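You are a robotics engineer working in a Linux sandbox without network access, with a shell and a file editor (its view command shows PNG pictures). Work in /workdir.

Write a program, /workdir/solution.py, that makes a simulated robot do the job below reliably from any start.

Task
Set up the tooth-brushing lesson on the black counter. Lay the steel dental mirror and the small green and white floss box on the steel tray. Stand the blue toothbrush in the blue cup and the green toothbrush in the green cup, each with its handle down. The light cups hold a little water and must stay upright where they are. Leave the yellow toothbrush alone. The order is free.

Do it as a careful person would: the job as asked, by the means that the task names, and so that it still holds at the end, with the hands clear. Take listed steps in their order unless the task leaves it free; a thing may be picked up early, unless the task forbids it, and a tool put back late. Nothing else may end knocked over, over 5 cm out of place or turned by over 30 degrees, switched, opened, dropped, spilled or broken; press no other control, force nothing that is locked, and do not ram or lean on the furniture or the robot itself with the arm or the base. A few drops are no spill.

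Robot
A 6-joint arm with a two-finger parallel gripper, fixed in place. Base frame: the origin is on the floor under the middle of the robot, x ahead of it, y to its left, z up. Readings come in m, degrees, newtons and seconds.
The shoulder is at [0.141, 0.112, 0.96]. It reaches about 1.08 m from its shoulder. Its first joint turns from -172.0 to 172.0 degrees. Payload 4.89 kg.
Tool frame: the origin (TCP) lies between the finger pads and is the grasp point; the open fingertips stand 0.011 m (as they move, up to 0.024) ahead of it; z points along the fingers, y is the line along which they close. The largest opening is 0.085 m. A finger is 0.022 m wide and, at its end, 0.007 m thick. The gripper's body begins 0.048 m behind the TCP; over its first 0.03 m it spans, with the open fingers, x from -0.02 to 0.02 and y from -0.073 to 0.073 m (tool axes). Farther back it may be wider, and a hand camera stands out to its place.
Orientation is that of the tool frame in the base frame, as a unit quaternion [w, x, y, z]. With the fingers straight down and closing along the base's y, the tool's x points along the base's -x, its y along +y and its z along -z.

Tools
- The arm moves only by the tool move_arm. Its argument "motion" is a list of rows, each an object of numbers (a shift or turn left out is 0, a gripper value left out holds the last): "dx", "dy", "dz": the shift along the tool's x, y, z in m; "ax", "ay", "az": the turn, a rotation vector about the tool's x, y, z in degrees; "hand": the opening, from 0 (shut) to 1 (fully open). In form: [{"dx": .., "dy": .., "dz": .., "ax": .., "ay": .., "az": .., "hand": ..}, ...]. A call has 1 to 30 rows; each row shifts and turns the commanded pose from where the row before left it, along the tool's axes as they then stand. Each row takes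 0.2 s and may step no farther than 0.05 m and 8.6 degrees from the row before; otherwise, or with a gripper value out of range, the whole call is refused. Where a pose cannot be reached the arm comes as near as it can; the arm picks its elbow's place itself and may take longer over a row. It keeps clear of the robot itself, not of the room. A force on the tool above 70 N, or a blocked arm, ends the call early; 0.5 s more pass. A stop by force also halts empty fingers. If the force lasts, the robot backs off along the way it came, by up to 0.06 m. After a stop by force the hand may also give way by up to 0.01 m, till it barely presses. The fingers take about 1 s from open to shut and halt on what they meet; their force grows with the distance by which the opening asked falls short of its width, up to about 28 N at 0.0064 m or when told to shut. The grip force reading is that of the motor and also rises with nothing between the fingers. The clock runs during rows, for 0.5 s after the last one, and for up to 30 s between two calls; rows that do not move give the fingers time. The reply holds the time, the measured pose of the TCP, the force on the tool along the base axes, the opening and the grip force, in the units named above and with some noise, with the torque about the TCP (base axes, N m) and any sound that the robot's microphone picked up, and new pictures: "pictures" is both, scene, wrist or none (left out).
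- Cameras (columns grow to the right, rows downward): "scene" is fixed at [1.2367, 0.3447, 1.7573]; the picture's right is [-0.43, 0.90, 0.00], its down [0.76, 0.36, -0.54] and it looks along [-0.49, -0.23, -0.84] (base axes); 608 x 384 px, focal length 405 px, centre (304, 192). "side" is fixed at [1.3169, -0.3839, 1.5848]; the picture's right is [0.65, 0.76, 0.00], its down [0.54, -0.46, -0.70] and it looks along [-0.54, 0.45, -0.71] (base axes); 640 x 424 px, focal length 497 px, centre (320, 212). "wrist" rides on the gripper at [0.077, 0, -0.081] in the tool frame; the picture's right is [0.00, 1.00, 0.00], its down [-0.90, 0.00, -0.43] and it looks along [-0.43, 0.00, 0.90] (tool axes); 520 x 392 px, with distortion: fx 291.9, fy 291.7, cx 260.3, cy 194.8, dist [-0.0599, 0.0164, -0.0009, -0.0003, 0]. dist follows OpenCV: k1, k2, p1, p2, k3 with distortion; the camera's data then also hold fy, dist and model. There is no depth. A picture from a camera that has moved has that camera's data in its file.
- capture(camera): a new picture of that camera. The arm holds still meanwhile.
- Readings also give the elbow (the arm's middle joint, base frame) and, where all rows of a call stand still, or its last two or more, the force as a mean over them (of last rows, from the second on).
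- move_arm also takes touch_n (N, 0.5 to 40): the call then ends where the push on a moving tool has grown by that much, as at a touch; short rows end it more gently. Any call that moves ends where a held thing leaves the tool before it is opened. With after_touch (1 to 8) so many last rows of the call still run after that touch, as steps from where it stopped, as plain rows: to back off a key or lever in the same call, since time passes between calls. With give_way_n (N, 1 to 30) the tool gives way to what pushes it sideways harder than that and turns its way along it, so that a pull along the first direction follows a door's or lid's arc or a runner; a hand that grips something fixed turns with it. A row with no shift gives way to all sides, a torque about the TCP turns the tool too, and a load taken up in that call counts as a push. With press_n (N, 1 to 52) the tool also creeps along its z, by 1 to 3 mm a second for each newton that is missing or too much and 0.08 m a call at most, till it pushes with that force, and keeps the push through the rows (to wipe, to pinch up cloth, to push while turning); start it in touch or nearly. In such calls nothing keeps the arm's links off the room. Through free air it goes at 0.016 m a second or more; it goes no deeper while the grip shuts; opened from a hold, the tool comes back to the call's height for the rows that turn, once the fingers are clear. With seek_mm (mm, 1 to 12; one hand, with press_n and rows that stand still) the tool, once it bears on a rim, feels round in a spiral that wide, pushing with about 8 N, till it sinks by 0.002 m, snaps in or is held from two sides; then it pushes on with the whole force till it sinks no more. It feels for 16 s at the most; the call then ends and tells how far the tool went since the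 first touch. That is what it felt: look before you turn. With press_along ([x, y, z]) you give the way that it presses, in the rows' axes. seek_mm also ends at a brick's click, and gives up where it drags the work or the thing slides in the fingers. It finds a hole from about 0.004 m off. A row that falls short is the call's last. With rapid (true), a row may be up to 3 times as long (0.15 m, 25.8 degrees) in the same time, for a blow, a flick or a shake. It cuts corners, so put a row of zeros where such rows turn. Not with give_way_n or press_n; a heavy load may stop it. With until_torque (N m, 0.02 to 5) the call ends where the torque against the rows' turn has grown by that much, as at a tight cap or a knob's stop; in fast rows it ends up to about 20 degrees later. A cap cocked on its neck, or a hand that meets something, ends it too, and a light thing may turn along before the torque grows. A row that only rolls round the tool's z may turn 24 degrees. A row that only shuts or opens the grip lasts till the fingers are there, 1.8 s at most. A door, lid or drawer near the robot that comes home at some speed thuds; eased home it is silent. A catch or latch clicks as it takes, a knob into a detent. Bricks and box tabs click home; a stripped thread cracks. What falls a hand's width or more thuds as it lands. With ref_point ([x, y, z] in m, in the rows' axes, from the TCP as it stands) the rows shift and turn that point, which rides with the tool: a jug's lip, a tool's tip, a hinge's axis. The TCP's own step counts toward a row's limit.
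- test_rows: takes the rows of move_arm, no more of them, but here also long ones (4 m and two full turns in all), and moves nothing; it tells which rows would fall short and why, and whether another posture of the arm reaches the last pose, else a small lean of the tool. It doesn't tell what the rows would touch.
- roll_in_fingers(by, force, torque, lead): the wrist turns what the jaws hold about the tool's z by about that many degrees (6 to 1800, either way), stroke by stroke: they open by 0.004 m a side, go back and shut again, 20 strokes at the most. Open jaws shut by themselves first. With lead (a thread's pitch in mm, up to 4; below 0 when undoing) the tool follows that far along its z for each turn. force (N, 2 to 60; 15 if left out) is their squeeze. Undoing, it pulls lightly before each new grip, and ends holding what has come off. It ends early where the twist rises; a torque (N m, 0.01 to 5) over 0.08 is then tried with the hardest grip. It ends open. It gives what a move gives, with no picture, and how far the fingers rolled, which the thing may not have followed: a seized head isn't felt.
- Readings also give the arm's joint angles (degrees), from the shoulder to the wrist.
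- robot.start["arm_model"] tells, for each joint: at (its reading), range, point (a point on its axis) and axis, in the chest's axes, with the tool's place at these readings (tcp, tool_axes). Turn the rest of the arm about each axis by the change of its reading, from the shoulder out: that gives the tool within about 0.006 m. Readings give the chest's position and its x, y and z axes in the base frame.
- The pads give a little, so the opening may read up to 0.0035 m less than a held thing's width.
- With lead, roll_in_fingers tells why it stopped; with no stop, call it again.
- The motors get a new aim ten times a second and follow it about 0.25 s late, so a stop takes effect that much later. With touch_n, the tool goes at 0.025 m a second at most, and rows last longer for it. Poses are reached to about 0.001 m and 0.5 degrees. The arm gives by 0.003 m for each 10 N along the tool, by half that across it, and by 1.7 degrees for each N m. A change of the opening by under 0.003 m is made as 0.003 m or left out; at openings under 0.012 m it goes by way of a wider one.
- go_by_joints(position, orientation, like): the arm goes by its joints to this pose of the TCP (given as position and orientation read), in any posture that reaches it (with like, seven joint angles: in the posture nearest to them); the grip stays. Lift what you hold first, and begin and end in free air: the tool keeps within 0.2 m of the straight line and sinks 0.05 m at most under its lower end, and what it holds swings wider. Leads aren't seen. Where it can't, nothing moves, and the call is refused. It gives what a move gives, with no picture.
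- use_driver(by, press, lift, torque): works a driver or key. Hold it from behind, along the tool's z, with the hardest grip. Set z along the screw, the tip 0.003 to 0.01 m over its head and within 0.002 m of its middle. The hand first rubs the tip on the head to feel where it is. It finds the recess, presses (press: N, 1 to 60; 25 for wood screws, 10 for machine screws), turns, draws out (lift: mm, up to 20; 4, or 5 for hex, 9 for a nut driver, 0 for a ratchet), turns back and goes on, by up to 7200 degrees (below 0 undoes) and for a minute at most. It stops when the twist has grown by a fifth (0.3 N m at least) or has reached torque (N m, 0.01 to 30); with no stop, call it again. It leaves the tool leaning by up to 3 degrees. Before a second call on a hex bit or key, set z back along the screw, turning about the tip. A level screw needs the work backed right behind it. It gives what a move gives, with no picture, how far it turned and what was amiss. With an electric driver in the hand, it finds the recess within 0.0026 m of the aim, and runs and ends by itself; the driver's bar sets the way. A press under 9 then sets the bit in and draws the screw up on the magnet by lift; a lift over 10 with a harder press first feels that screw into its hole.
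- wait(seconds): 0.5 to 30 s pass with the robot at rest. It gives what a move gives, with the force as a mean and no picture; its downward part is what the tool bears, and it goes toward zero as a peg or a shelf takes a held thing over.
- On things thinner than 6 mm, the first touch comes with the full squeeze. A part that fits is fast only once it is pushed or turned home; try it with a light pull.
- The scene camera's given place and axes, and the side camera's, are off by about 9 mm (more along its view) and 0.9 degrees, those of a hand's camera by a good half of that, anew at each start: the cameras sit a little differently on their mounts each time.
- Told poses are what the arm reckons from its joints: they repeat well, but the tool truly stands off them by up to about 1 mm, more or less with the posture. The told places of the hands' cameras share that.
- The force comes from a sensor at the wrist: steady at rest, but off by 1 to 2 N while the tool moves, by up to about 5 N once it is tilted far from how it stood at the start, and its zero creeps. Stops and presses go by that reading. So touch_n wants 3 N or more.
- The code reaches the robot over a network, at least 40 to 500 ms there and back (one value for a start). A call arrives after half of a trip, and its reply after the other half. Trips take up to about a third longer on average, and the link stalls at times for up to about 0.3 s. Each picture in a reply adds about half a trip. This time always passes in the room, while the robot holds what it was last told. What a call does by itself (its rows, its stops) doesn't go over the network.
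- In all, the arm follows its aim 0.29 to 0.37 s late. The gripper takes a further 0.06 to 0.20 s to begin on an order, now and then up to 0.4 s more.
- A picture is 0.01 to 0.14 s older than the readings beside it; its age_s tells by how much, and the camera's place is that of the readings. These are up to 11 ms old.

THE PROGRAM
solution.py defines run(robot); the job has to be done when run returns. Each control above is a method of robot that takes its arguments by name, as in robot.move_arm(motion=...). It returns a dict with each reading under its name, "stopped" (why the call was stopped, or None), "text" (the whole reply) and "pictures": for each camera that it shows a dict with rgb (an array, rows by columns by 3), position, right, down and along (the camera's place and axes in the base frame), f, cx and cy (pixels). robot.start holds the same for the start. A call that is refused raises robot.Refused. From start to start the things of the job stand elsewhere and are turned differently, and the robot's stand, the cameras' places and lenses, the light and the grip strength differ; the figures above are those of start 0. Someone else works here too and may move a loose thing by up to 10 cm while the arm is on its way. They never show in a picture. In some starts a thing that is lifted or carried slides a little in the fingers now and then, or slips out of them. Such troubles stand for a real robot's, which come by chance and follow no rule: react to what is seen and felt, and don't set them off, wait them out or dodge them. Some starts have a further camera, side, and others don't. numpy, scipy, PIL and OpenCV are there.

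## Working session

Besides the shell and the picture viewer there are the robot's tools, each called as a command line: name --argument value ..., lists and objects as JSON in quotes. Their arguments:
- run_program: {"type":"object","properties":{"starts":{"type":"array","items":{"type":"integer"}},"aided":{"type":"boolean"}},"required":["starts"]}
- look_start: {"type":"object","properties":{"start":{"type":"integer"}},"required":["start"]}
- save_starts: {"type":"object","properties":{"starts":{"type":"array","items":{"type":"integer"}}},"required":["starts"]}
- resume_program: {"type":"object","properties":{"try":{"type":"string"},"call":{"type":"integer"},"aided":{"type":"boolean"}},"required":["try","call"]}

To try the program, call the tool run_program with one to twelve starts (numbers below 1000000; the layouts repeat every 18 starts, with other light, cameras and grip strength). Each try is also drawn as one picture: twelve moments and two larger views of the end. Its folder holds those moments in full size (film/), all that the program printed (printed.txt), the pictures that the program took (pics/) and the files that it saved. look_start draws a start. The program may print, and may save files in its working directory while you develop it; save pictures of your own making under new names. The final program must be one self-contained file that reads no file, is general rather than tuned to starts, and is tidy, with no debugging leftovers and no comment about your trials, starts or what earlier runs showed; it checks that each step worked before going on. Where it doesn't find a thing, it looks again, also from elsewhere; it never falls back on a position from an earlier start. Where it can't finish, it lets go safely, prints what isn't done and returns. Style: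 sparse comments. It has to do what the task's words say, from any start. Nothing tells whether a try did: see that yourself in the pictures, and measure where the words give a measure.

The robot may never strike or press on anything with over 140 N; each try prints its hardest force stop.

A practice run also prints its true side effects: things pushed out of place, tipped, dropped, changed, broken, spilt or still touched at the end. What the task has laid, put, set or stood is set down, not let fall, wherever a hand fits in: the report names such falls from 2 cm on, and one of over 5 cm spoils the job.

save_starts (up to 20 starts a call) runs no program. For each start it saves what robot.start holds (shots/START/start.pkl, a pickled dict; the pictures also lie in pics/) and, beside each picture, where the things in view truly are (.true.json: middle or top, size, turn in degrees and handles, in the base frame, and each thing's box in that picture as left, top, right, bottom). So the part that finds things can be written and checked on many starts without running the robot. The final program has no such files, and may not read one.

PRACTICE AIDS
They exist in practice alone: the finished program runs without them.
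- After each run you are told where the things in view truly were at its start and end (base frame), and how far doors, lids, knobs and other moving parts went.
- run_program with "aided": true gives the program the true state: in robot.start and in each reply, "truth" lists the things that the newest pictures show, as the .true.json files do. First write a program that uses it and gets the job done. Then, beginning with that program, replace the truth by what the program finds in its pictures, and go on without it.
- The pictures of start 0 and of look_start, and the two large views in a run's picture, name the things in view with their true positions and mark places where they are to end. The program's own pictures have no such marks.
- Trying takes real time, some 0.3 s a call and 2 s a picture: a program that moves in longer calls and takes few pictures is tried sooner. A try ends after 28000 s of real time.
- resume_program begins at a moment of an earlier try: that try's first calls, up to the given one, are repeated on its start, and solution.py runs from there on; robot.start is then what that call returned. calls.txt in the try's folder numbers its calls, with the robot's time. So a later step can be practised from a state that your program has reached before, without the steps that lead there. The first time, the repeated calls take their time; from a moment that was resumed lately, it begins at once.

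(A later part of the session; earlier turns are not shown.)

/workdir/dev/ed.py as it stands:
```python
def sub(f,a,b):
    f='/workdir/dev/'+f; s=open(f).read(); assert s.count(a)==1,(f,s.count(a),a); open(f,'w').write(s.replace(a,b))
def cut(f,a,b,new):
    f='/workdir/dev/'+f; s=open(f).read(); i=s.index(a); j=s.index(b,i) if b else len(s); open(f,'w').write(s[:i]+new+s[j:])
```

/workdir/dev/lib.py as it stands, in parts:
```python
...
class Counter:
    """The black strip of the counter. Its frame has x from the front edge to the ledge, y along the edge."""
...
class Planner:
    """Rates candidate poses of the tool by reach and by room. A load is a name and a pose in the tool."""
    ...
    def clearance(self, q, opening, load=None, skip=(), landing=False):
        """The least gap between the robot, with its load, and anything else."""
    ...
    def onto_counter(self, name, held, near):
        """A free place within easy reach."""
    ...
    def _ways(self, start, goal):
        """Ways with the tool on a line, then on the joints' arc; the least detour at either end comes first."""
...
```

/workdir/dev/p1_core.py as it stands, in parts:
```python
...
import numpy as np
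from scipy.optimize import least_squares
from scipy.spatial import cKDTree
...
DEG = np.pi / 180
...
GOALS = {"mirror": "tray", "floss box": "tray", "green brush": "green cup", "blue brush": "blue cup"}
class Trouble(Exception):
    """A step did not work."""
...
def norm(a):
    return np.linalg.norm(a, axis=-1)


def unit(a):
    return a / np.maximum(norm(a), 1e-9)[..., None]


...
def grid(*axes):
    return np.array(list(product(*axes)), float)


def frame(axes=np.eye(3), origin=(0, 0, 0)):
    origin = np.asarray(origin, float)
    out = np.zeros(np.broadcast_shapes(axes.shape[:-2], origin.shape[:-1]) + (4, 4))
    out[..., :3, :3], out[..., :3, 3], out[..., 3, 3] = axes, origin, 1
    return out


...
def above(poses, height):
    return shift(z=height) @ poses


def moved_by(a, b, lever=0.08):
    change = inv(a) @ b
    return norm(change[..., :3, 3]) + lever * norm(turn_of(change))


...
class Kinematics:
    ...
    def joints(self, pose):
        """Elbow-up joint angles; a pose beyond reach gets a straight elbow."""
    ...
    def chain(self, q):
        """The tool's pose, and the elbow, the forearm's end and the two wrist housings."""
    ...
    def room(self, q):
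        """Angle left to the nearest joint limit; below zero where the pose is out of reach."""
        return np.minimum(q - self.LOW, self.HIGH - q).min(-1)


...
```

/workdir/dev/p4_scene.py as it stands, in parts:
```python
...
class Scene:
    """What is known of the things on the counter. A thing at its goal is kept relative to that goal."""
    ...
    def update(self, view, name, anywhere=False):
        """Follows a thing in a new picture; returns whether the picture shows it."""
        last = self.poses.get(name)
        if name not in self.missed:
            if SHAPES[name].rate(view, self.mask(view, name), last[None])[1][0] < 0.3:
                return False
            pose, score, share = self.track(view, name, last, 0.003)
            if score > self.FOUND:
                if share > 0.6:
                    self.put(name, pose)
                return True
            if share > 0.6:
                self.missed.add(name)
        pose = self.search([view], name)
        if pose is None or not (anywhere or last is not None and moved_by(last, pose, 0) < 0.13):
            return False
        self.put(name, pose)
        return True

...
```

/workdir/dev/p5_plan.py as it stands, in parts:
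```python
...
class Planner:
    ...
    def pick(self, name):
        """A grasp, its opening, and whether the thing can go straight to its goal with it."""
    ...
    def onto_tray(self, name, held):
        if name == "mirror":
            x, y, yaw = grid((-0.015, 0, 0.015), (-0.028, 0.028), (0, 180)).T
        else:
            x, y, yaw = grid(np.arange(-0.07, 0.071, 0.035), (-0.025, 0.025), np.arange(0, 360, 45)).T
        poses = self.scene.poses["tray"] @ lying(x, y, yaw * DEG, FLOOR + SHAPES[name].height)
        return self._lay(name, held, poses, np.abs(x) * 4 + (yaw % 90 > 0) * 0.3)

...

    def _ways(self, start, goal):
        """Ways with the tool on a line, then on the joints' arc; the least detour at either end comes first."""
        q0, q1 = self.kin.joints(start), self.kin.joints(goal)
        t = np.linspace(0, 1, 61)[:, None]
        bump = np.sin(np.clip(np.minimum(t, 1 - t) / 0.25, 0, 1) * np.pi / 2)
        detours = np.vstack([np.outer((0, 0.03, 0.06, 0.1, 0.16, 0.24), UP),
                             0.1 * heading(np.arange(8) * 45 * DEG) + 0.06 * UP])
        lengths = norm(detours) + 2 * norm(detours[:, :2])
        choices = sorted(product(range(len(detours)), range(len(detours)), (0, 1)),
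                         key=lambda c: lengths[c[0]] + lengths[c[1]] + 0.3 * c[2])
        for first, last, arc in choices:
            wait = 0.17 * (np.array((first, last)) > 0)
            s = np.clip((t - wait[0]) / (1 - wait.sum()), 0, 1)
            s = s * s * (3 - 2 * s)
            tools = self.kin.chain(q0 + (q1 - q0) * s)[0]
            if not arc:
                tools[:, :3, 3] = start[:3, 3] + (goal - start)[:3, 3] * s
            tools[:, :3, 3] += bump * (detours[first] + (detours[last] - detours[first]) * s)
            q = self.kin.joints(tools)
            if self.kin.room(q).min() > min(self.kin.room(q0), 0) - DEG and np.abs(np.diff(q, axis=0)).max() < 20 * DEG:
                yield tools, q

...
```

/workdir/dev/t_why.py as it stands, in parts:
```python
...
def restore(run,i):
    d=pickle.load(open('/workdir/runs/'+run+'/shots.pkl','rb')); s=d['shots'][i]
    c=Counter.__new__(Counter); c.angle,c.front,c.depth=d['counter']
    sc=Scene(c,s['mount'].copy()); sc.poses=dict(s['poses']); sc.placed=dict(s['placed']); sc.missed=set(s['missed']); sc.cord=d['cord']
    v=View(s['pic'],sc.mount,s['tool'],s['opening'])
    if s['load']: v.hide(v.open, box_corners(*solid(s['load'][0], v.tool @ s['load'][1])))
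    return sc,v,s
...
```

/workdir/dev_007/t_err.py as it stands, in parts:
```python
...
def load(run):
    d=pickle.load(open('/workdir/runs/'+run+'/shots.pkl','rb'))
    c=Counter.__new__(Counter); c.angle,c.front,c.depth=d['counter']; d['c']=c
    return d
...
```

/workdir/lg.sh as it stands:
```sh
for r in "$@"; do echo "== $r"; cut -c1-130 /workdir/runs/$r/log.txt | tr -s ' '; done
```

run_program --starts '[18,28,33,40,41,42,43,44,47,48,49,51]' --aided true

```text
start 18: the program ran to its end; ended at 277 s after 152 calls; force stops 0; side effects: none; picture: runs/017_start18/film.png
truly, at the start (base frame, m): dental mirror middle [0.695, 0.067, 0.784], turned -100.0 degrees; steel instrument tray middle [0.93, 0.158, 0.789], turned 0.0 degrees; floss box middle [0.67, -0.068, 0.789], turned -92.0 degrees; toothbrush middle [0.911, 0.482, 0.787], turned -43.0 degrees; rinse cup middle [0.988, 0.193, 0.82], turned -175.0 degrees; toothbrush middle [0.744, -0.326, 0.787], turned 32.0 degrees; rinse cup middle [0.932, -0.02, 0.82], turned 37.0 degrees
truly, at the end (base frame, m): dental mirror middle [0.737, -0.096, 0.784], turned 135.0 degrees; steel instrument tray middle [0.93, 0.158, 0.789], turned 0.0 degrees; floss box middle [0.897, 0.134, 0.793], turned -180.0 degrees; toothbrush middle [0.911, 0.482, 0.787], turned -43.0 degrees; rinse cup middle [0.988, 0.193, 0.82], turned -175.0 degrees; toothbrush middle [0.956, -0.03, 0.866], turned -20.0 degrees; rinse cup middle [0.932, -0.02, 0.82], turned 36.0 degrees
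truly, parts that move: socket switch turns from 0 (shut) to 14 (open) degrees: -0 at the start, -0 to -0 on the way, -0 at the end; laptop lid turns from 0 (shut) to 125 (open) degrees: 108.1 at the start, 108.1 to 108.1 on the way, 108.1 at the end; socket switch turns from 0 (shut) to 14 (open) degrees: -0 at the start, -0 to -0 on the way, -0 at the end; socket switch turns from 0 (shut) to 14 (open) degrees: -0 at the start, -0 to -0 on the way, -0 at the end; first upper drawer slides from 0 (shut) to 300 (open) mm: 0 at the start, 0 to 0 on the way, 0 at the end
the blue cup lies on its side and is left as it is
Not done: the mirror is not on the tray.
Not done: the blue brush is not in the blue cup.

start 28: the program ran to its end; ended at 229 s after 117 calls; force stops 0; side effects: none; picture: runs/017_start28/film.png
truly, at the start (base frame, m): dental mirror middle [0.667, 0.04, 0.784], turned 110.0 degrees; steel instrument tray middle [0.864, -0.155, 0.789], turned -155.0 degrees; floss box middle [0.751, 0.035, 0.789], turned -172.0 degrees; toothbrush middle [0.779, 0.21, 0.787], turned -117.0 degrees; rinse cup middle [0.839, 0.059, 0.82], turned 102.0 degrees; toothbrush middle [0.802, -0.402, 0.787], turned 175.0 degrees; rinse cup middle [0.579, -0.237, 0.82], turned 12.0 degrees; toothbrush middle [0.7, 0.35, 0.788], turned -90.0 degrees
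truly, at the end (base frame, m): dental mirror middle [0.845, -0.134, 0.788], turned -155.0 degrees; steel instrument tray middle [0.864, -0.155, 0.789], turned -155.0 degrees; floss box middle [0.874, -0.178, 0.793], turned 115.0 degrees; toothbrush middle [0.832, 0.083, 0.866], turned 106.0 degrees; rinse cup middle [0.839, 0.059, 0.82], turned 102.0 degrees; toothbrush middle [0.587, -0.212, 0.866], turned 71.0 degrees; rinse cup middle [0.579, -0.237, 0.82], turned 12.0 degrees; socket switch middle [0.996, 0.31, 0.85], turned to -0.0 degrees (shut 0.0, open 14.0); scanner plug middle [0.984, 0.35, 0.847], turned -90.0 degrees; toothbrush middle [0.7, 0.35, 0.788], turned -90.0 degrees; socket switch middle [0.996, 0.39, 0.85], turned to -0.0 degrees (shut 0.0, open 14.0)
truly, parts that move: socket switch turns from 0 (shut) to 14 (open) degrees: -0 at the start, -0 to -0 on the way, -0 at the end; socket switch turns from 0 (shut) to 14 (open) degrees: -0 at the start, -0 to -0 on the way, -0 at the end; socket switch turns from 0 (shut) to 14 (open) degrees: -0 at the start, -0 to -0 on the way, -0 at the end; laptop lid turns from 0 (shut) to 125 (open) degrees: 108.1 at the start, 108.1 to 108.1 on the way, 108.1 at the end
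the green brush slipped out of the fingers

start 33: the program ran to its end; ended at 196 s after 104 calls; force stops 0; side effects: none; picture: runs/017_start33/film.png
truly, at the start (base frame, m): dental mirror middle [0.644, 0.027, 0.784], turned -177.0 degrees; steel instrument tray middle [0.909, -0.115, 0.789], turned 172.0 degrees; floss box middle [0.667, -0.17, 0.789], turned 78.0 degrees; toothbrush middle [0.657, 0.076, 0.787], turned 177.0 degrees; rinse cup middle [0.867, 0.366, 0.82], turned -165.0 degrees; toothbrush middle [0.648, -0.318, 0.787], turned 13.0 degrees; rinse cup middle [0.936, -0.286, 0.82], turned 24.0 degrees
truly, at the end (base frame, m): dental mirror middle [0.901, -0.143, 0.788], turned 172.0 degrees; steel instrument tray middle [0.909, -0.115, 0.789], turned 172.0 degrees; floss box middle [0.912, -0.091, 0.793], turned -8.0 degrees; toothbrush middle [0.88, 0.388, 0.866], turned 62.0 degrees; rinse cup middle [0.867, 0.366, 0.82], turned -165.0 degrees; toothbrush middle [0.955, -0.304, 0.866], turned -43.0 degrees; rinse cup middle [0.937, -0.286, 0.82], turned 24.0 degrees; toothbrush middle [0.75, 0.361, 0.787], turned -90.0 degrees; scanner plug middle [1.034, 0.3, 0.847], turned -90.0 degrees; socket switch middle [1.046, 0.34, 0.85], turned to -0.0 degrees (shut 0.0, open 14.0); socket switch middle [1.046, 0.26, 0.85], turned to -0.0 degrees (shut 0.0, open 14.0)
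truly, parts that move: socket switch turns from 0 (shut) to 14 (open) degrees: -0 at the start, -0 to -0 on the way, -0 at the end; socket switch turns from 0 (shut) to 14 (open) degrees: -0 at the start, -0 to -0 on the way, -0 at the end; laptop lid turns from 0 (shut) to 125 (open) degrees: 108.1 at the start, 108.1 to 108.1 on the way, 108.1 at the end; socket switch turns from 0 (shut) to 14 (open) degrees: -0 at the start, -0 to -0 on the way, -0 at the end; first upper drawer slides from 0 (shut) to 300 (open) mm: 0 at the start, 0 to 0 on the way, 0 at the end

start 40: the program ran to its end; ended at 468 s after 251 calls; force stops 0; side effects: none; picture: runs/017_start40/film.png
truly, at the start (base frame, m): dental mirror middle [0.625, 0.155, 0.784], turned 175.0 degrees; steel instrument tray middle [0.873, -0.063, 0.789], turned 79.0 degrees; floss box middle [0.591, -0.236, 0.789], turned 165.0 degrees; toothbrush middle [0.838, 0.275, 0.787], turned 8.0 degrees; rinse cup middle [0.577, 0.057, 0.82], turned -73.0 degrees; toothbrush middle [0.788, -0.445, 0.787], turned -82.0 degrees; rinse cup middle [0.896, -0.312, 0.82], turned 134.0 degrees
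truly, at the end (base frame, m): dental mirror middle [0.847, -0.052, 0.788], turned 79.0 degrees; steel instrument tray middle [0.873, -0.063, 0.789], turned 79.0 degrees; floss box middle [0.892, -0.102, 0.793], turned 79.0 degrees; toothbrush middle [0.572, 0.083, 0.866], turned 102.0 degrees; rinse cup middle [0.578, 0.058, 0.82], turned -71.0 degrees; toothbrush middle [0.793, -0.446, 0.787], turned -82.0 degrees; rinse cup middle [0.896, -0.312, 0.82], turned 134.0 degrees; toothbrush middle [0.697, 0.367, 0.787], turned -89.0 degrees
truly, parts that move: socket switch turns from 0 (shut) to 14 (open) degrees: -0 at the start, -0 to -0 on the way, -0 at the end; socket switch turns from 0 (shut) to 14 (open) degrees: -0 at the start, -0 to -0 on the way, -0 at the end; socket switch turns from 0 (shut) to 14 (open) degrees: -0 at the start, -0 to -0 on the way, -0 at the end; laptop lid turns from 0 (shut) to 125 (open) degrees: 108.1 at the start, 108.1 to 108.1 on the way, 108.1 at the end; first upper drawer slides from 0 (shut) to 300 (open) mm: 0 at the start, 0 to 0 on the way, 0 at the end
there is no free way
there is no free way
there is no free way
there is no free way
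there is no free way
there is no free way
there is no free way
there is no free way
there is no free way
the blue brush slipped out of the fingers
the blue brush slipped out of the fingers
there is no free way
there is no free way
there is no free way
there is no free way
there is no free way
there is no free way
Not done: the green brush is not in the green cup.

start 41: the program ran to its end; ended at 221 s after 124 calls; force stops 0; side effects: none; picture: runs/017_start41/film.png
truly, at the start (base frame, m): dental mirror middle [0.641, 0.155, 0.784], turned 166.0 degrees; steel instrument tray middle [0.886, 0.045, 0.789], turned 29.0 degrees; floss box middle [0.628, -0.103, 0.789], turned -178.0 degrees; toothbrush middle [0.674, 0.464, 0.787], turned 89.0 degrees; rinse cup middle [0.614, 0.43, 0.82], turned 93.0 degrees; toothbrush middle [0.645, -0.246, 0.787], turned 130.0 degrees; rinse cup middle [0.98, -0.242, 0.82], turned -53.0 degrees
truly, at the end (base frame, m): dental mirror middle [0.866, 0.064, 0.788], turned -150.0 degrees; steel instrument tray middle [0.886, 0.045, 0.789], turned 30.0 degrees; floss box middle [0.899, 0.028, 0.793], turned 30.0 degrees; toothbrush middle [0.594, 0.447, 0.866], turned 142.0 degrees; rinse cup middle [0.614, 0.43, 0.82], turned 93.0 degrees; toothbrush middle [0.991, -0.265, 0.866], turned -66.0 degrees; rinse cup middle [0.98, -0.242, 0.82], turned -53.0 degrees; toothbrush middle [0.713, 0.52, 0.787], turned -90.0 degrees; scanner plug middle [1.034, 0.4, 0.847], turned -90.0 degrees; mouth scanner middle [0.32, 0.396, 0.644], turned -86.0 degrees
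truly, parts that move: socket switch turns from 0 (shut) to 14 (open) degrees: -0 at the start, -0 to -0 on the way, -0 at the end; socket switch turns from 0 (shut) to 14 (open) degrees: -0 at the start, -0 to -0 on the way, -0 at the end; laptop lid turns from 0 (shut) to 125 (open) degrees: 108.1 at the start, 108.1 to 108.1 on the way, 108.1 at the end; socket switch turns from 0 (shut) to 14 (open) degrees: -0 at the start, -0 to -0 on the way, -0 at the end; first upper drawer slides from 0 (shut) to 300 (open) mm: 0 at the start, 0 to 0 on the way, 0 at the end
the green brush slipped out of the fingers

start 42: the program ran to its end; ended at 196 s after 105 calls; force stops 0; side effects: none; picture: runs/017_start42/film.png
truly, at the start (base frame, m): dental mirror middle [0.595, 0.178, 0.784], turned -172.0 degrees; steel instrument tray middle [0.83, 0.175, 0.789], turned 0.0 degrees; floss box middle [0.574, 0.043, 0.789], turned 175.0 degrees; toothbrush middle [0.729, 0.421, 0.787], turned -16.0 degrees; rinse cup middle [0.768, 0.336, 0.82], turned -90.0 degrees; toothbrush middle [0.595, -0.254, 0.787], turned 119.0 degrees; rinse cup middle [0.79, -0.159, 0.82], turned -113.0 degrees
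truly, at the end (base frame, m): dental mirror middle [0.827, 0.204, 0.788], turned -180.0 degrees; steel instrument tray middle [0.83, 0.175, 0.789], turned 0.0 degrees; floss box middle [0.83, 0.151, 0.793], turned -180.0 degrees; toothbrush middle [0.755, 0.358, 0.866], turned 116.0 degrees; rinse cup middle [0.768, 0.336, 0.82], turned -90.0 degrees; toothbrush middle [0.816, -0.151, 0.866], turned 17.0 degrees; rinse cup middle [0.792, -0.159, 0.82], turned -113.0 degrees; scanner plug middle [0.984, 0.35, 0.847], turned -90.0 degrees; socket switch middle [0.996, 0.31, 0.85], turned to -0.0 degrees (shut 0.0, open 14.0); socket switch middle [0.996, 0.39, 0.85], turned to -0.0 degrees (shut 0.0, open 14.0); toothbrush middle [0.7, 0.61, 0.787], turned -90.0 degrees
truly, parts that move: socket switch turns from 0 (shut) to 14 (open) degrees: -0 at the start, -0 to -0 on the way, -0 at the end; socket switch turns from 0 (shut) to 14 (open) degrees: -0 at the start, -0 to -0 on the way, -0 at the end; socket switch turns from 0 (shut) to 14 (open) degrees: -0 at the start, -0 to -0 on the way, -0 at the end; laptop lid turns from 0 (shut) to 125 (open) degrees: 108.1 at the start, 108.1 to 108.1 on the way, 108.1 at the end; first upper drawer slides from 0 (shut) to 300 (open) mm: 0 at the start, 0 to 0 on the way, 0 at the end

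start 43: the program ran to its end; ended at 200 s after 117 calls; force stops 0; side effects: none; picture: runs/017_start43/film.png
truly, at the start (base frame, m): dental mirror middle [0.635, 0.055, 0.784], turned -39.0 degrees; steel instrument tray middle [0.865, 0.043, 0.789], turned 171.0 degrees; floss box middle [0.745, -0.088, 0.789], turned 177.0 degrees; toothbrush middle [0.776, 0.174, 0.787], turned -180.0 degrees; rinse cup middle [0.634, 0.362, 0.82], turned 101.0 degrees; toothbrush middle [0.87, -0.328, 0.787], turned -47.0 degrees; rinse cup middle [0.964, -0.115, 0.82], turned 163.0 degrees
truly, at the end (base frame, m): dental mirror middle [0.867, 0.069, 0.788], turned -9.0 degrees; steel instrument tray middle [0.865, 0.043, 0.789], turned 171.0 degrees; floss box middle [0.862, 0.016, 0.793], turned -9.0 degrees; toothbrush middle [0.617, 0.381, 0.866], turned 130.0 degrees; rinse cup middle [0.634, 0.362, 0.82], turned 101.0 degrees; toothbrush middle [0.987, -0.102, 0.866], turned 31.0 degrees; rinse cup middle [0.965, -0.115, 0.82], turned 162.0 degrees; toothbrush middle [0.75, 0.468, 0.787], turned -90.0 degrees
truly, parts that move: socket switch turns from 0 (shut) to 14 (open) degrees: -0 at the start, -0 to -0 on the way, -0 at the end; socket switch turns from 0 (shut) to 14 (open) degrees: -0 at the start, -0 to -0 on the way, -0 at the end; socket switch turns from 0 (shut) to 14 (open) degrees: -0 at the start, -0 to -0 on the way, -0 at the end; laptop lid turns from 0 (shut) to 125 (open) degrees: 108.1 at the start, 108.1 to 108.1 on the way, 108.1 at the end; first upper drawer slides from 0 (shut) to 300 (open) mm: 0 at the start, 0 to 0 on the way, 0 at the end; first medium drawer slides from 0 (shut) to 300 (open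) mm: 0 at the start, 0 to 0 on the way, 0 at the end

start 44: the program ran to its end; ended at 244 s after 108 calls; force stops 0; side effects: none; picture: runs/017_start44/film.png
truly, at the start (base frame, m): dental mirror middle [0.791, 0.017, 0.784], turned 0.0 degrees; steel instrument tray middle [0.993, -0.144, 0.789], turned -89.0 degrees; floss box middle [0.733, -0.039, 0.789], turned -114.0 degrees; toothbrush middle [0.681, 0.254, 0.787], turned -19.0 degrees; rinse cup middle [0.973, 0.157, 0.82], turned 40.0 degrees; toothbrush middle [0.733, -0.376, 0.787], turned 32.0 degrees; rinse cup middle [0.976, -0.413, 0.82], turned -152.0 degrees
truly, at the end (base frame, m): dental mirror middle [0.964, -0.127, 0.788], turned -89.0 degrees; steel instrument tray middle [0.993, -0.144, 0.789], turned -89.0 degrees; floss box middle [1.018, -0.152, 0.793], turned -89.0 degrees; toothbrush middle [0.991, 0.176, 0.866], turned 48.0 degrees; rinse cup middle [0.973, 0.157, 0.82], turned 40.0 degrees; toothbrush middle [0.993, -0.432, 0.866], turned -49.0 degrees; rinse cup middle [0.976, -0.413, 0.82], turned -152.0 degrees; socket switch middle [1.096, 0.26, 0.85], turned to -0.0 degrees (shut 0.0, open 14.0); scanner plug middle [1.084, 0.3, 0.847], turned -90.0 degrees; toothbrush middle [0.797, 0.272, 0.787], turned -90.0 degrees; socket switch middle [1.096, 0.34, 0.85], turned to -0.0 degrees (shut 0.0, open 14.0)
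truly, parts that move: socket switch turns from 0 (shut) to 14 (open) degrees: -0 at the start, -0 to -0 on the way, -0 at the end; socket switch turns from 0 (shut) to 14 (open) degrees: -0 at the start, -0 to -0 on the way, -0 at the end; laptop lid turns from 0 (shut) to 125 (open) degrees: 108.1 at the start, 108.1 to 108.1 on the way, 108.1 at the end; socket switch turns from 0 (shut) to 14 (open) degrees: -0 at the start, -0 to -0 on the way, -0 at the end; first upper drawer slides from 0 (shut) to 300 (open) mm: 0 at the start, 0 to 0 on the way, 0 at the end; trolley side cupboard door turns from 0 (shut) to 100 (open) degrees: 0 at the start, 0 to 0 on the way, 0 at the end

start 47: the program ran to its end; ended at 200 s after 109 calls; force stops 0; side effects: none; picture: runs/017_start47/film.png
truly, at the start (base frame, m): dental mirror middle [0.648, 0.14, 0.784], turned -169.0 degrees; steel instrument tray middle [0.842, -0.093, 0.789], turned 139.0 degrees; floss box middle [0.636, 0.005, 0.789], turned -50.0 degrees; toothbrush middle [0.852, 0.388, 0.787], turned -132.0 degrees; rinse cup middle [0.96, 0.111, 0.82], turned -36.0 degrees; toothbrush middle [0.766, -0.333, 0.787], turned 134.0 degrees; rinse cup middle [1.01, -0.327, 0.82], turned 79.0 degrees
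truly, at the end (base frame, m): dental mirror middle [0.856, -0.071, 0.788], turned 138.0 degrees; steel instrument tray middle [0.842, -0.093, 0.789], turned 139.0 degrees; floss box middle [0.824, -0.113, 0.793], turned 139.0 degrees; toothbrush middle [0.977, 0.13, 0.866], turned 49.0 degrees; rinse cup middle [0.96, 0.111, 0.82], turned -36.0 degrees; toothbrush middle [1.015, -0.352, 0.866], turned -79.0 degrees; rinse cup middle [1.01, -0.327, 0.82], turned 79.0 degrees; socket switch middle [1.046, 0.31, 0.85], turned to -0.0 degrees (shut 0.0, open 14.0); scanner plug middle [1.034, 0.35, 0.847], turned -90.0 degrees; socket switch middle [1.046, 0.39, 0.85], turned to -0.0 degrees (shut 0.0, open 14.0)
truly, parts that move: socket switch turns from 0 (shut) to 14 (open) degrees: -0 at the start, -0 to -0 on the way, -0 at the end; socket switch turns from 0 (shut) to 14 (open) degrees: -0 at the start, -0 to -0 on the way, -0 at the end; socket switch turns from 0 (shut) to 14 (open) degrees: -0 at the start, -0 to -0 on the way, -0 at the end; laptop lid turns from 0 (shut) to 125 (open) degrees: 108.1 at the start, 108.1 to 108.1 on the way, 108.1 at the end; first upper drawer slides from 0 (shut) to 300 (open) mm: 0 at the start, 0 to 0 on the way, 0 at the end

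start 48: the program ran to its end; ended at 207 s after 105 calls; force stops 0; side effects: none; picture: runs/017_start48/film.png
truly, at the start (base frame, m): dental mirror middle [0.683, -0.294, 0.784], turned -12.0 degrees; steel instrument tray middle [0.777, -0.143, 0.789], turned -172.0 degrees; floss box middle [0.62, 0.046, 0.789], turned 171.0 degrees; toothbrush middle [0.841, 0.016, 0.787], turned -175.0 degrees; rinse cup middle [0.815, 0.282, 0.82], turned 86.0 degrees; toothbrush middle [0.908, -0.437, 0.787], turned -167.0 degrees; rinse cup middle [0.924, -0.303, 0.82], turned 121.0 degrees
truly, at the end (base frame, m): dental mirror middle [0.772, -0.117, 0.788], turned 8.0 degrees; steel instrument tray middle [0.777, -0.143, 0.789], turned -172.0 degrees; floss box middle [0.746, -0.175, 0.793], turned 8.0 degrees; toothbrush middle [0.835, 0.299, 0.866], turned 38.0 degrees; rinse cup middle [0.815, 0.282, 0.82], turned 86.0 degrees; toothbrush middle [0.942, -0.322, 0.866], turned -44.0 degrees; rinse cup middle [0.924, -0.303, 0.82], turned 121.0 degrees; toothbrush middle [0.759, 0.31, 0.791], turned -84.0 degrees; scanner plug middle [1.034, 0.3, 0.847], turned -90.0 degrees; socket switch middle [1.046, 0.26, 0.85], turned to -0.0 degrees (shut 0.0, open 14.0); socket switch middle [1.046, 0.34, 0.85], turned to -0.0 degrees (shut 0.0, open 14.0)
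truly, parts that move: socket switch turns from 0 (shut) to 14 (open) degrees: -0 at the start, -0 to -0 on the way, -0 at the end; socket switch turns from 0 (shut) to 14 (open) degrees: -0 at the start, -0 to -0 on the way, -0 at the end; socket switch turns from 0 (shut) to 14 (open) degrees: -0 at the start, -0 to -0 on the way, -0 at the end; laptop lid turns from 0 (shut) to 125 (open) degrees: 108.1 at the start, 108.1 to 108.1 on the way, 108.1 at the end

start 49: the program ran to its end; ended at 214 s after 116 calls; force stops 0; side effects: none; picture: runs/017_start49/film.png
truly, at the start (base frame, m): dental mirror middle [0.655, 0.041, 0.784], turned 97.0 degrees; steel instrument tray middle [0.88, 0.092, 0.789], turned 0.0 degrees; floss box middle [0.865, -0.068, 0.789], turned -172.0 degrees; toothbrush middle [0.852, 0.461, 0.787], turned -54.0 degrees; rinse cup middle [0.682, 0.279, 0.82], turned -134.0 degrees; toothbrush middle [0.802, -0.328, 0.787], turned -85.0 degrees; rinse cup middle [0.675, -0.119, 0.82], turned 111.0 degrees; mouth scanner middle [0.32, 0.296, 0.644], turned -86.0 degrees
truly, at the end (base frame, m): dental mirror middle [0.875, 0.062, 0.788], turned 180.0 degrees; steel instrument tray middle [0.88, 0.092, 0.789], turned 0.0 degrees; floss box middle [0.88, 0.115, 0.793], turned 0.0 degrees; toothbrush middle [0.666, 0.3, 0.866], turned 129.0 degrees; rinse cup middle [0.682, 0.279, 0.82], turned -134.0 degrees; toothbrush middle [0.677, -0.094, 0.866], turned 89.0 degrees; rinse cup middle [0.675, -0.119, 0.82], turned 112.0 degrees; toothbrush middle [0.75, 0.527, 0.787], turned -90.0 degrees; scanner plug middle [1.034, 0.3, 0.847], turned -90.0 degrees; socket switch middle [1.046, 0.26,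 0.85], turned to -0.0 degrees (shut 0.0, open 14.0); socket switch middle [1.046, 0.34, 0.85], turned to -0.0 degrees (shut 0.0, open 14.0)
truly, parts that move: socket switch turns from 0 (shut) to 14 (open) degrees: -0 at the start, -0 to -0 on the way, -0 at the end; socket switch turns from 0 (shut) to 14 (open) degrees: -0 at the start, -0 to -0 on the way, -0 at the end; laptop lid turns from 0 (shut) to 125 (open) degrees: 108.1 at the start, 108.1 to 108.1 on the way, 108.1 at the end; socket switch turns from 0 (shut) to 14 (open) degrees: -0 at the start, -0 to -0 on the way, -0 at the end; first upper drawer slides from 0 (shut) to 300 (open) mm: 0 at the start, 0 to 0 on the way, 0 at the end

start 51: the program ran to its end; ended at 179 s after 104 calls; force stops 0; side effects: none; picture: runs/017_start51/film.png
truly, at the start (base frame, m): dental mirror middle [0.644, 0.027, 0.784], turned -177.0 degrees; steel instrument tray middle [0.909, -0.115, 0.789], turned 172.0 degrees; floss box middle [0.667, -0.17, 0.789], turned 78.0 degrees; toothbrush middle [0.657, 0.076, 0.787], turned 177.0 degrees; rinse cup middle [0.867, 0.366, 0.82], turned -165.0 degrees; toothbrush middle [0.648, -0.318, 0.787], turned 12.0 degrees; rinse cup middle [0.936, -0.286, 0.82], turned 24.0 degrees
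truly, at the end (base frame, m): dental mirror middle [0.901, -0.144, 0.788], turned 172.0 degrees; steel instrument tray middle [0.909, -0.115, 0.789], turned 172.0 degrees; floss box middle [0.911, -0.091, 0.793], turned -8.0 degrees; toothbrush middle [0.879, 0.389, 0.866], turned 63.0 degrees; rinse cup middle [0.867, 0.366, 0.82], turned -165.0 degrees; toothbrush middle [0.954, -0.305, 0.866], turned -46.0 degrees; rinse cup middle [0.936, -0.287, 0.82], turned 25.0 degrees; toothbrush middle [0.75, 0.361, 0.787], turned -90.0 degrees; scanner plug middle [1.034, 0.3, 0.847], turned -90.0 degrees; socket switch middle [1.046, 0.34, 0.85], turned to -0.0 degrees (shut 0.0, open 14.0); socket switch middle [1.046, 0.26, 0.85], turned to -0.0 degrees (shut 0.0, open 14.0)
truly, parts that move: socket switch turns from 0 (shut) to 14 (open) degrees: -0 at the start, -0 to -0 on the way, -0 at the end; socket switch turns from 0 (shut) to 14 (open) degrees: -0 at the start, -0 to -0 on the way, -0 at the end; laptop lid turns from 0 (shut) to 125 (open) degrees: 108.1 at the start, 108.1 to 108.1 on the way, 108.1 at the end; socket switch turns from 0 (shut) to 14 (open) degrees: -0 at the start, -0 to -0 on the way, -0 at the end; first upper drawer slides from 0 (shut) to 300 (open) mm: 0 at the start, 0 to 0 on the way, 0 at the end
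```

```bash
cd /workdir; grep -l SHORT runs/017_*/log.txt; sh lg.sh 017_start40 | grep -v touch | cut -c1-125 | sed -n 8,30p;  sh lg.sh 017_start18 | grep -v touch | cut -c1-110 | head -8; python3 - <<'E'
import pickle
d=pickle.load(open('/workdir/runs/017_start40/shots.pkl','rb'))
for i,s in enumerate(d['shots'][:30]):
    if i>14: print(i,round(s['t']),s['tag'][-50:],s['tool'][:3,3].round(3),s['tool'][:3,2].round(2))
E
```

```text
 85.7 c44 take:floss box z 0.804 open 0.052 0.0521 0.1 Fz 1.0 
 87.0 c45 take:floss box z 0.8041 open 0.0436 0.0475 8.5 Fz 1.2 
 98.8 c51 let_go z 0.8135 open 0.061 0.0607 0.0 Fz 0.9 
103.0 p15 verify:floss box True 
103.0 pick green brush H [16. 0.] 0.032 False
115.6 p17 stays:green brush NOT THERE {'green brush'}
120.4 pick green brush H [24. 0.] 0.032 False
130.4 p20 stays:green brush NOT THERE {'green brush'}
135.2 pick green brush h [32. -0.] 0.032 False
152.5 c84 take:green brush z 0.807 open 0.0119 22.9 Fz -0.5 
154.3 TROUBLE /deliver:green brush/put_aside there is no free way
154.3 TROUBLE /free_hand/put_aside there is no free way
154.3 TROUBLE /free_hand/put_aside there is no free way
177.6 p29 verify:green brush False {'green brush'}
180.3 pick green brush h [32. -0.] 0.032 False
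198.8 c109 take:green brush z 0.807 open 0.0119 22.9 Fz 0.4 
200.6 TROUBLE /deliver:green brush/put_aside there is no free way
200.6 TROUBLE /free_hand/put_aside there is no free way
200.6 TROUBLE /free_hand/put_aside there is no free way
223.7 p38 verify:green brush False {'green brush'}
226.4 pick green brush h [32. -0.] 0.032 False
245.5 c134 take:green brush z 0.8069 open 0.0119 22.8 Fz -0.3 
247.4 TROUBLE /deliver:green brush/put_aside there is no free way
== 017_start18
 62.6 pick mirror h [ 0. -0.] 0.028 False
 78.7 c41 take:mirror z 0.8046 open 0.0091 44.9 Fz -0.4 
 91.7 pick mirror H [0. 0.] 0.028 False
107.9 c56 take:mirror z 0.8049 open 0.0087 44.8 Fz -0.3 
120.8 pick mirror H [0. 0.] 0.028 False
132.8 c71 take:mirror z 0.8049 open 0.0087 44.8 Fz -0.3 
144.3 pick floss box H [-16. 0.] 0.065 True
15 103 /deliver:floss box/verify:floss box [ 0.875 -0.062  1.   ] [-0.  0. -1.]
16 108 reen brush/reach_for:green brush/stays:green brush [ 0.774 -0.342  0.874] [ 0.04 -0.27 -0.96]
17 116 reen brush/reach_for:green brush/stays:green brush [ 0.779 -0.361  0.807] [ 0.04 -0.27 -0.96]
18 120 er:green brush/take:green brush/locate:green brush [ 0.777 -0.387  1.058] [ 0.05 -0.2  -0.98]
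19 123 reen brush/reach_for:green brush/stays:green brush [ 0.777 -0.357  0.871] [ 0.06 -0.4  -0.91]
20 130 reen brush/reach_for:green brush/stays:green brush [ 0.782 -0.384  0.807] [ 0.05 -0.41 -0.91]
21 135 er:green brush/take:green brush/locate:green brush [ 0.776 -0.388  1.058] [ 0.05 -0.2  -0.98]
22 143 reen brush/reach_for:green brush/stays:green brush [ 0.774 -0.332  0.866] [ 0.08 -0.52 -0.85]
23 151 reen brush/reach_for:green brush/stays:green brush [ 0.779 -0.369  0.807] [ 0.08 -0.52 -0.85]
24 154 /deliver:green brush/put_aside [ 0.779 -0.369  0.837] [ 0.08 -0.52 -0.85]
25 154 /free_hand/put_aside [ 0.779 -0.369  0.837] [ 0.08 -0.52 -0.85]
26 154 /free_hand/put_aside [ 0.779 -0.369  0.837] [ 0.08 -0.52 -0.85]
27 170 /deliver:green brush/verify:green brush [ 0.876 -0.305  0.998] [ 0.1  -0.04 -0.99]
28 175 /deliver:green brush/verify:green brush [ 0.866 -0.301  1.079] [ 0.1  -0.04 -0.99]
29 178 /deliver:green brush/verify:green brush [ 0.827 -0.156  1.164] [ 0.17 -0.37 -0.91]
```

View /workdir/runs/017_start40/film.png

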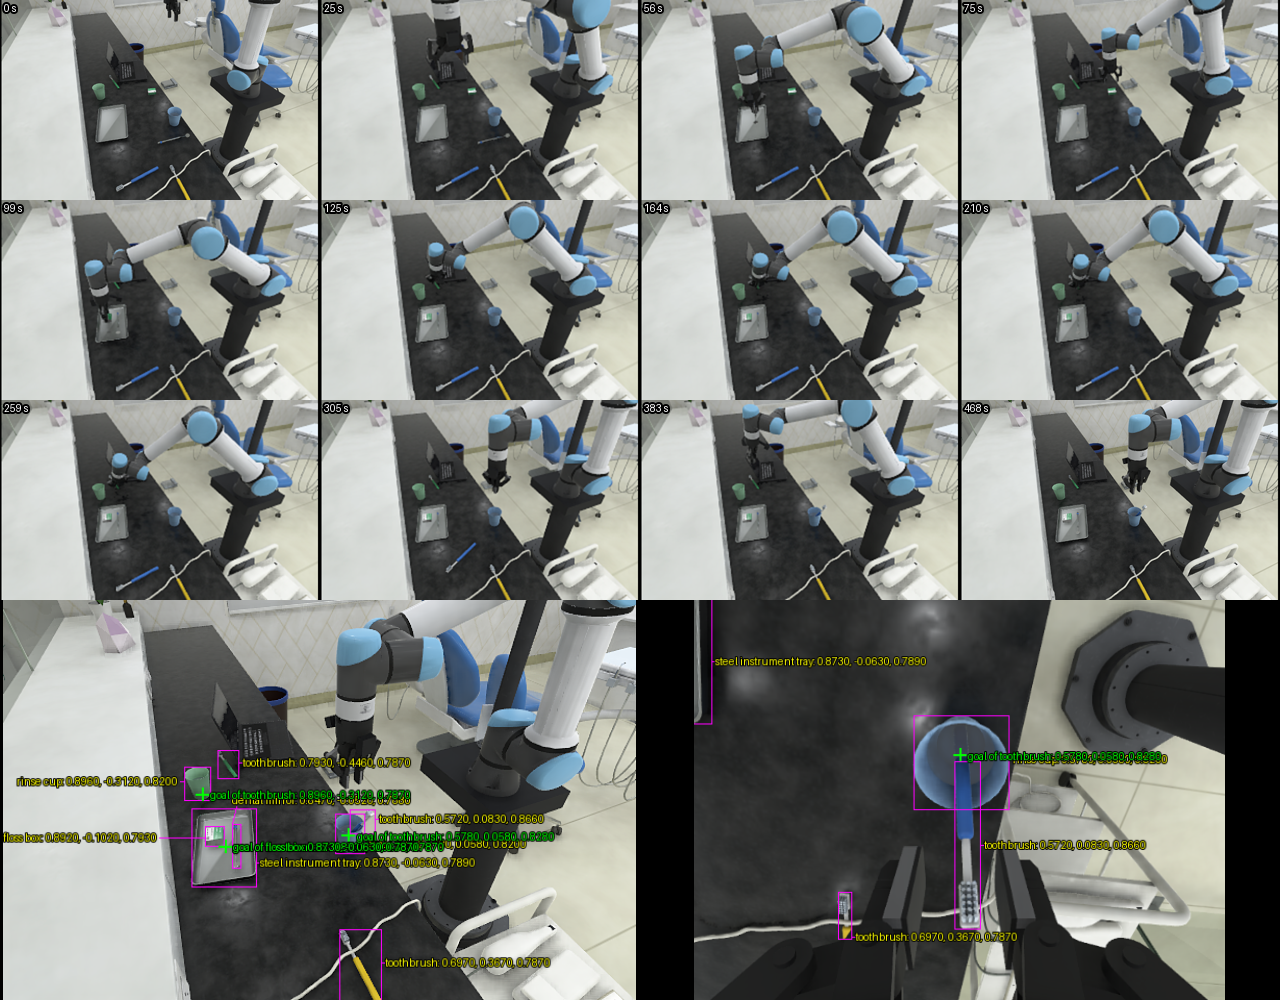

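```bash
cd /workdir/dev && python3 t_why.py 017_start40 16 "green brush" 017_start40 17 "green brush" 017_start40 20 "green brush" 017_start40 23 "green brush"; cat > t_route.py <<'E'
from t_why import *
import sys
sc,v,s=restore(sys.argv[1],int(sys.argv[2]))
kin=Kinematics(pickle.load(open('/workdir/shots/0/start.pkl','rb'))); P=Planner(kin,sc)
load=s['load']; tool,cost=P.onto_counter(*load,s['tool'][:3,3]); goal=above(tool,0.07)
print('goal',goal[:3,3].round(3),cost,(kin.joints(s['tool'])/DEG).round(),(kin.joints(goal)/DEG).round())
for k,(tools,q) in enumerate(P._ways(s['tool'],goal)):
    gap=P.clearance(q,0.012,load)
    if k<6: print((gap[::3]*1000).round().astype(int))
print(k)
E
python3 t_route.py 017_start40 24
```

```text
017_start40 16 green brush believed [0.9  0.88 1.   1.  ]
  tracked 0.92 1.0 [0.92 0.93 1.   1.  ] moved [ 1.3 -0.1  0. ]
  search (array([0.92, 1.  ]), array([ 1.3, -0.1,  0. ]))
017_start40 17 green brush believed [0.82 0.45 1.   1.  ]
  tracked 0.58 1.0 [0.82 0.4  1.   1.  ] moved [-0.3  1.7  0. ]
  search (array([0.6, 1. ]), array([-6.9, 49.7,  0. ]))
017_start40 20 green brush believed [0.82 0.39 1.   1.  ]
  tracked 0.59 1.0 [0.83 0.41 1.   1.  ] moved [0.3 1.  0. ]
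  search (array([0.59, 1.  ]), array([0.3, 1.1, 0. ]))
017_start40 23 green brush believed [0.98 0.71 1.   0.33]
  tracked 0.98 0.44 [0.99 0.96 1.   0.25] moved [-2.3  0.2  0. ]
  search (array([0.65, 0.69]), array([-5.6, 20.3,  0. ]))
goal [ 0.626 -0.31   0.877] 0.7237346162363992 [ -30.   49.   78.  147.  115. -133.] [-50.  25. 116. 162.  66. 135.]
[ 11  10   4  -6 -13 -17 -19 -39 -58 -70 -72 -64 -46 -22   4  27  44  57
  64  66  67]
[ 11   9   0 -14 -15 -16 -35 -52 -58 -49 -25   7  39  65  69  67  69  69
  67  66  67]
[ 11   9   7   5   2  -5 -15   1  -7 -15 -37 -54 -56 -43 -18  10  34  52
  62  66  67]
[ 11   9  -1 -15 -11 -18 -26 -41 -44 -32  -5  29  63  85  77  79  81  78
  72  67  67]
[ 11   9   7   5   1 -10  -4   0 -16 -35 -42 -25   9  47  75  67  69  69
  67  66  67]
[ 11   6   1  -3  -7 -11 -15   9  17 -11 -18 -37 -42 -31 -10  16  39  54
  63  66  67]
391
```

View /workdir/v/a.png

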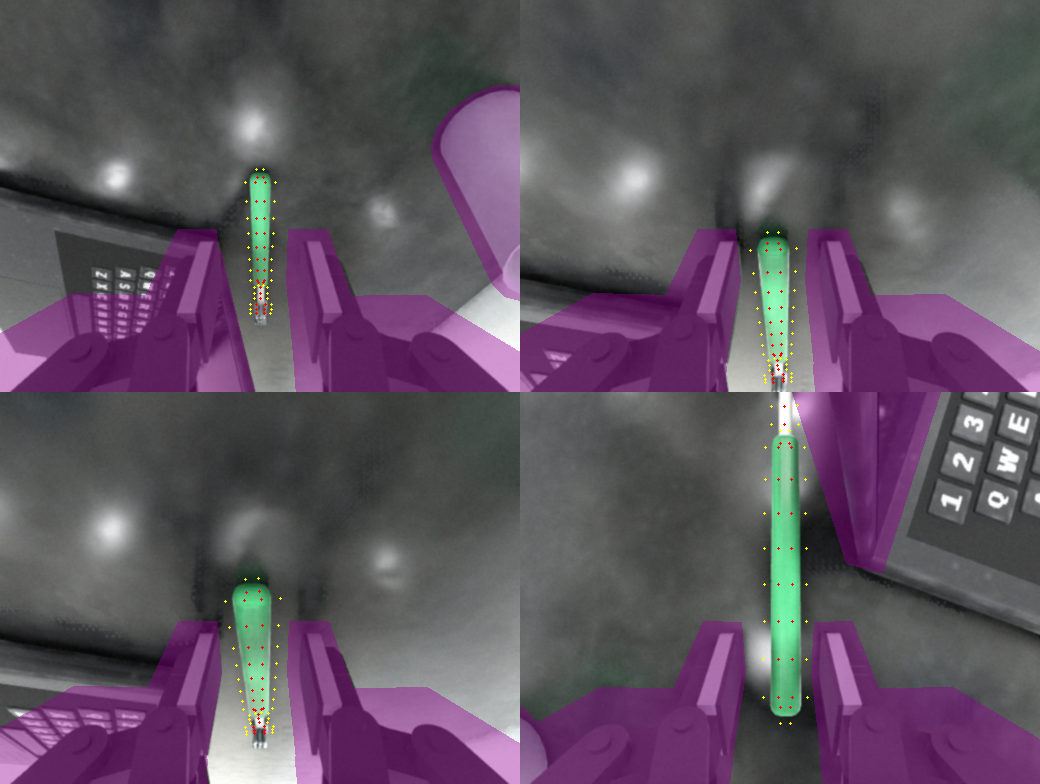

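```bash
cd /workdir/dev && cp p5_plan.py p5_plan_old.txt && python3 - <<'E'
from ed import *
cut('p5_plan.py','    def _ways(self',None,'''    def _way_out(self, pose, opening, load):
        """Offsets from this pose that lead, step by step, up and to more room."""
        steps = 0.015 * unit(grid((0, -1, 1), (0, -1, 1), (0, 1, 3))[2:])
        offsets = [np.zeros(3)]
        for _ in range(22):
            q = self.kin.joints(frame(origin=offsets[-1] + steps) @ pose)
            gain = self.clearance(q, opening, load) + np.minimum(self.kin.room(q) - 2 * DEG, 0) + 0.5 * steps[:, 2]
            offsets.append(offsets[-1] + steps[np.argmax(gain)])
        return np.array(offsets)

    def _ways(self, start, goal, opening, load):
        """Ways with the tool on a line or on the joints' arc; the least detour at either end comes first."""
        q0, q1 = self.kin.joints(start), self.kin.joints(goal)
        ways_out = [interp1d(range(23), self._way_out(end, opening, load), axis=0) for end in (start, goal)]
        t = np.linspace(0, 1, 81)
        ramps = [np.sin(np.minimum(part / 0.25, 1) * np.pi / 2) for part in (t, 1 - t)]
        lengths = (0, 2, 4, 7, 11, 16, 22)
        for first, last, arc in sorted(product(lengths, lengths, (0, 20)), key=sum):
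            wait = 0.19 * (np.array((first, last)) > 0)
            s = np.clip((t[:, None] - wait[0]) / (1 - wait.sum()), 0, 1)
            s = s * s * (3 - 2 * s)
            tools = self.kin.chain(q0 + (q1 - q0) * s)[0]
            if not arc:
                tools[:, :3, 3] = start[:3, 3] + (goal - start)[:3, 3] * s
            tools[:, :3, 3] += (1 - s) * ways_out[0](first * ramps[0]) + s * ways_out[1](last * ramps[1])
            q = self.kin.joints(tools)
            if self.kin.room(q).min() > min(self.kin.room(q0), 0) - DEG and np.abs(np.diff(q, axis=0)).max() < 20 * DEG:
                yield tools, q

    def route(self, start, goal, opening, load=None):
        """The first way that keeps a safe gap, which may only shrink near its ends; else the roomiest."""
        best, least = None, -np.inf
        for tools, q in self._ways(start, goal, opening, load):
            gap = self.clearance(q, opening, load)
            away = [gap[i] - 0.003 + 0.2 * norm(tools[:, :3, 3] - tools[i, :3, 3]) for i in (0, -1)]
            spare = (gap - np.minimum(np.minimum(*away), 0.025)).min()
            if spare > least:
                best, least = tools, spare
            if spare >= 0:
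                break
        if least < -0.012:
            raise Trouble("there is no free way")
        return best[1:]
''')
sub('p1_core.py','from scipy.optimize','from scipy.interpolate import interp1d\nfrom scipy.optimize')
sub('p4_scene.py','''            if score > self.FOUND:
                if share > 0.6:''','''            if score > (0.5 if name in GOALS else self.FOUND):
                if share > 0.6:''')
sub('p5_plan.py','grid((-0.015, 0, 0.015), (-0.028, 0.028), (0, 180))','grid(np.arange(-0.03, 0.031, 0.015), (-0.04, -0.028, 0.028, 0.04), (0, 180))')
E
sh ../build.sh; cat > t_route.py <<'E'
from t_why import *
import sys,glob,time
kin=Kinematics(pickle.load(open('/workdir/shots/0/start.pkl','rb')))
def spare(P,start,tools,opening,load):
    tools=np.concatenate([[start],tools]); gap=P.clearance(kin.joints(tools),opening,load)
    away = [gap[i] - 0.003 + 0.2 * norm(tools[:, :3, 3] - tools[i, :3, 3]) for i in (0, -1)]
    return (gap - np.minimum(np.minimum(*away), 0.025)).min(), norm(np.diff(tools[:,:3,3],axis=0)).sum(), tools[:,2,3].max()
ns=dict(globals()); exec(open('p5_plan_old.txt').read(),ns); Old=ns['Planner']
sc,v,s=restore('017_start40',24); P=Planner(kin,sc)
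tool,cost=P.onto_counter(*s['load'],s['tool'][:3,3]); print(np.round(spare(P,s['tool'],P.route(s['tool'],above(tool,0.07),0.012,s['load']),0.012,s['load']),3))
sc,v,s=restore('017_start18',16); print('mirror direct',Planner(kin,sc).pick('mirror')[2])
res=[]
for r in sorted(glob.glob('/workdir/runs/017_*')):
    d=pickle.load(open(r+'/shots.pkl','rb')); c=Counter.__new__(Counter); c.angle,c.front,c.depth=d['counter']
    for i,(a,b) in enumerate(zip(d['shots'],d['shots'][1:])):
        if i<8 or moved_by(a['tool'],b['tool'])<0.1 or (a['load'] and not b['load']): continue
        sc=Scene(c,b['mount']); sc.poses=b['poses']; sc.placed=b['placed']; sc.cord=d['cord']
        start=above(a['tool'],0.03) if b['load'] and not a['load'] else a['tool']
        o=[]
        for K in (Old,Planner):
            P=K(kin,sc); t=time.time()
            try: o+=[*spare(P,start,P.route(start,b['tool'],b['opening'],b['load']),b['opening'],b['load']),time.time()-t]
            except Trouble: o+=[-1,0,0,time.time()-t]
        res.append(o)
        if min(o[0],o[4])<0 or o[5]>o[1]+0.12: print(r[-7:],i,b['tag'][-25:],np.round(o,3))
print(len(res),np.mean(res,0).round(3))
E
python3 t_route.py
```

```text
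[0.002 0.778 1.1  ]
mirror direct True
start41 29 e brush/face_cup:blue cup [-1.     0.     0.     0.116 -1.     0.     0.     0.135]
227 [0.029 0.267 1.024 0.022 0.029 0.258 1.022 0.104]
```

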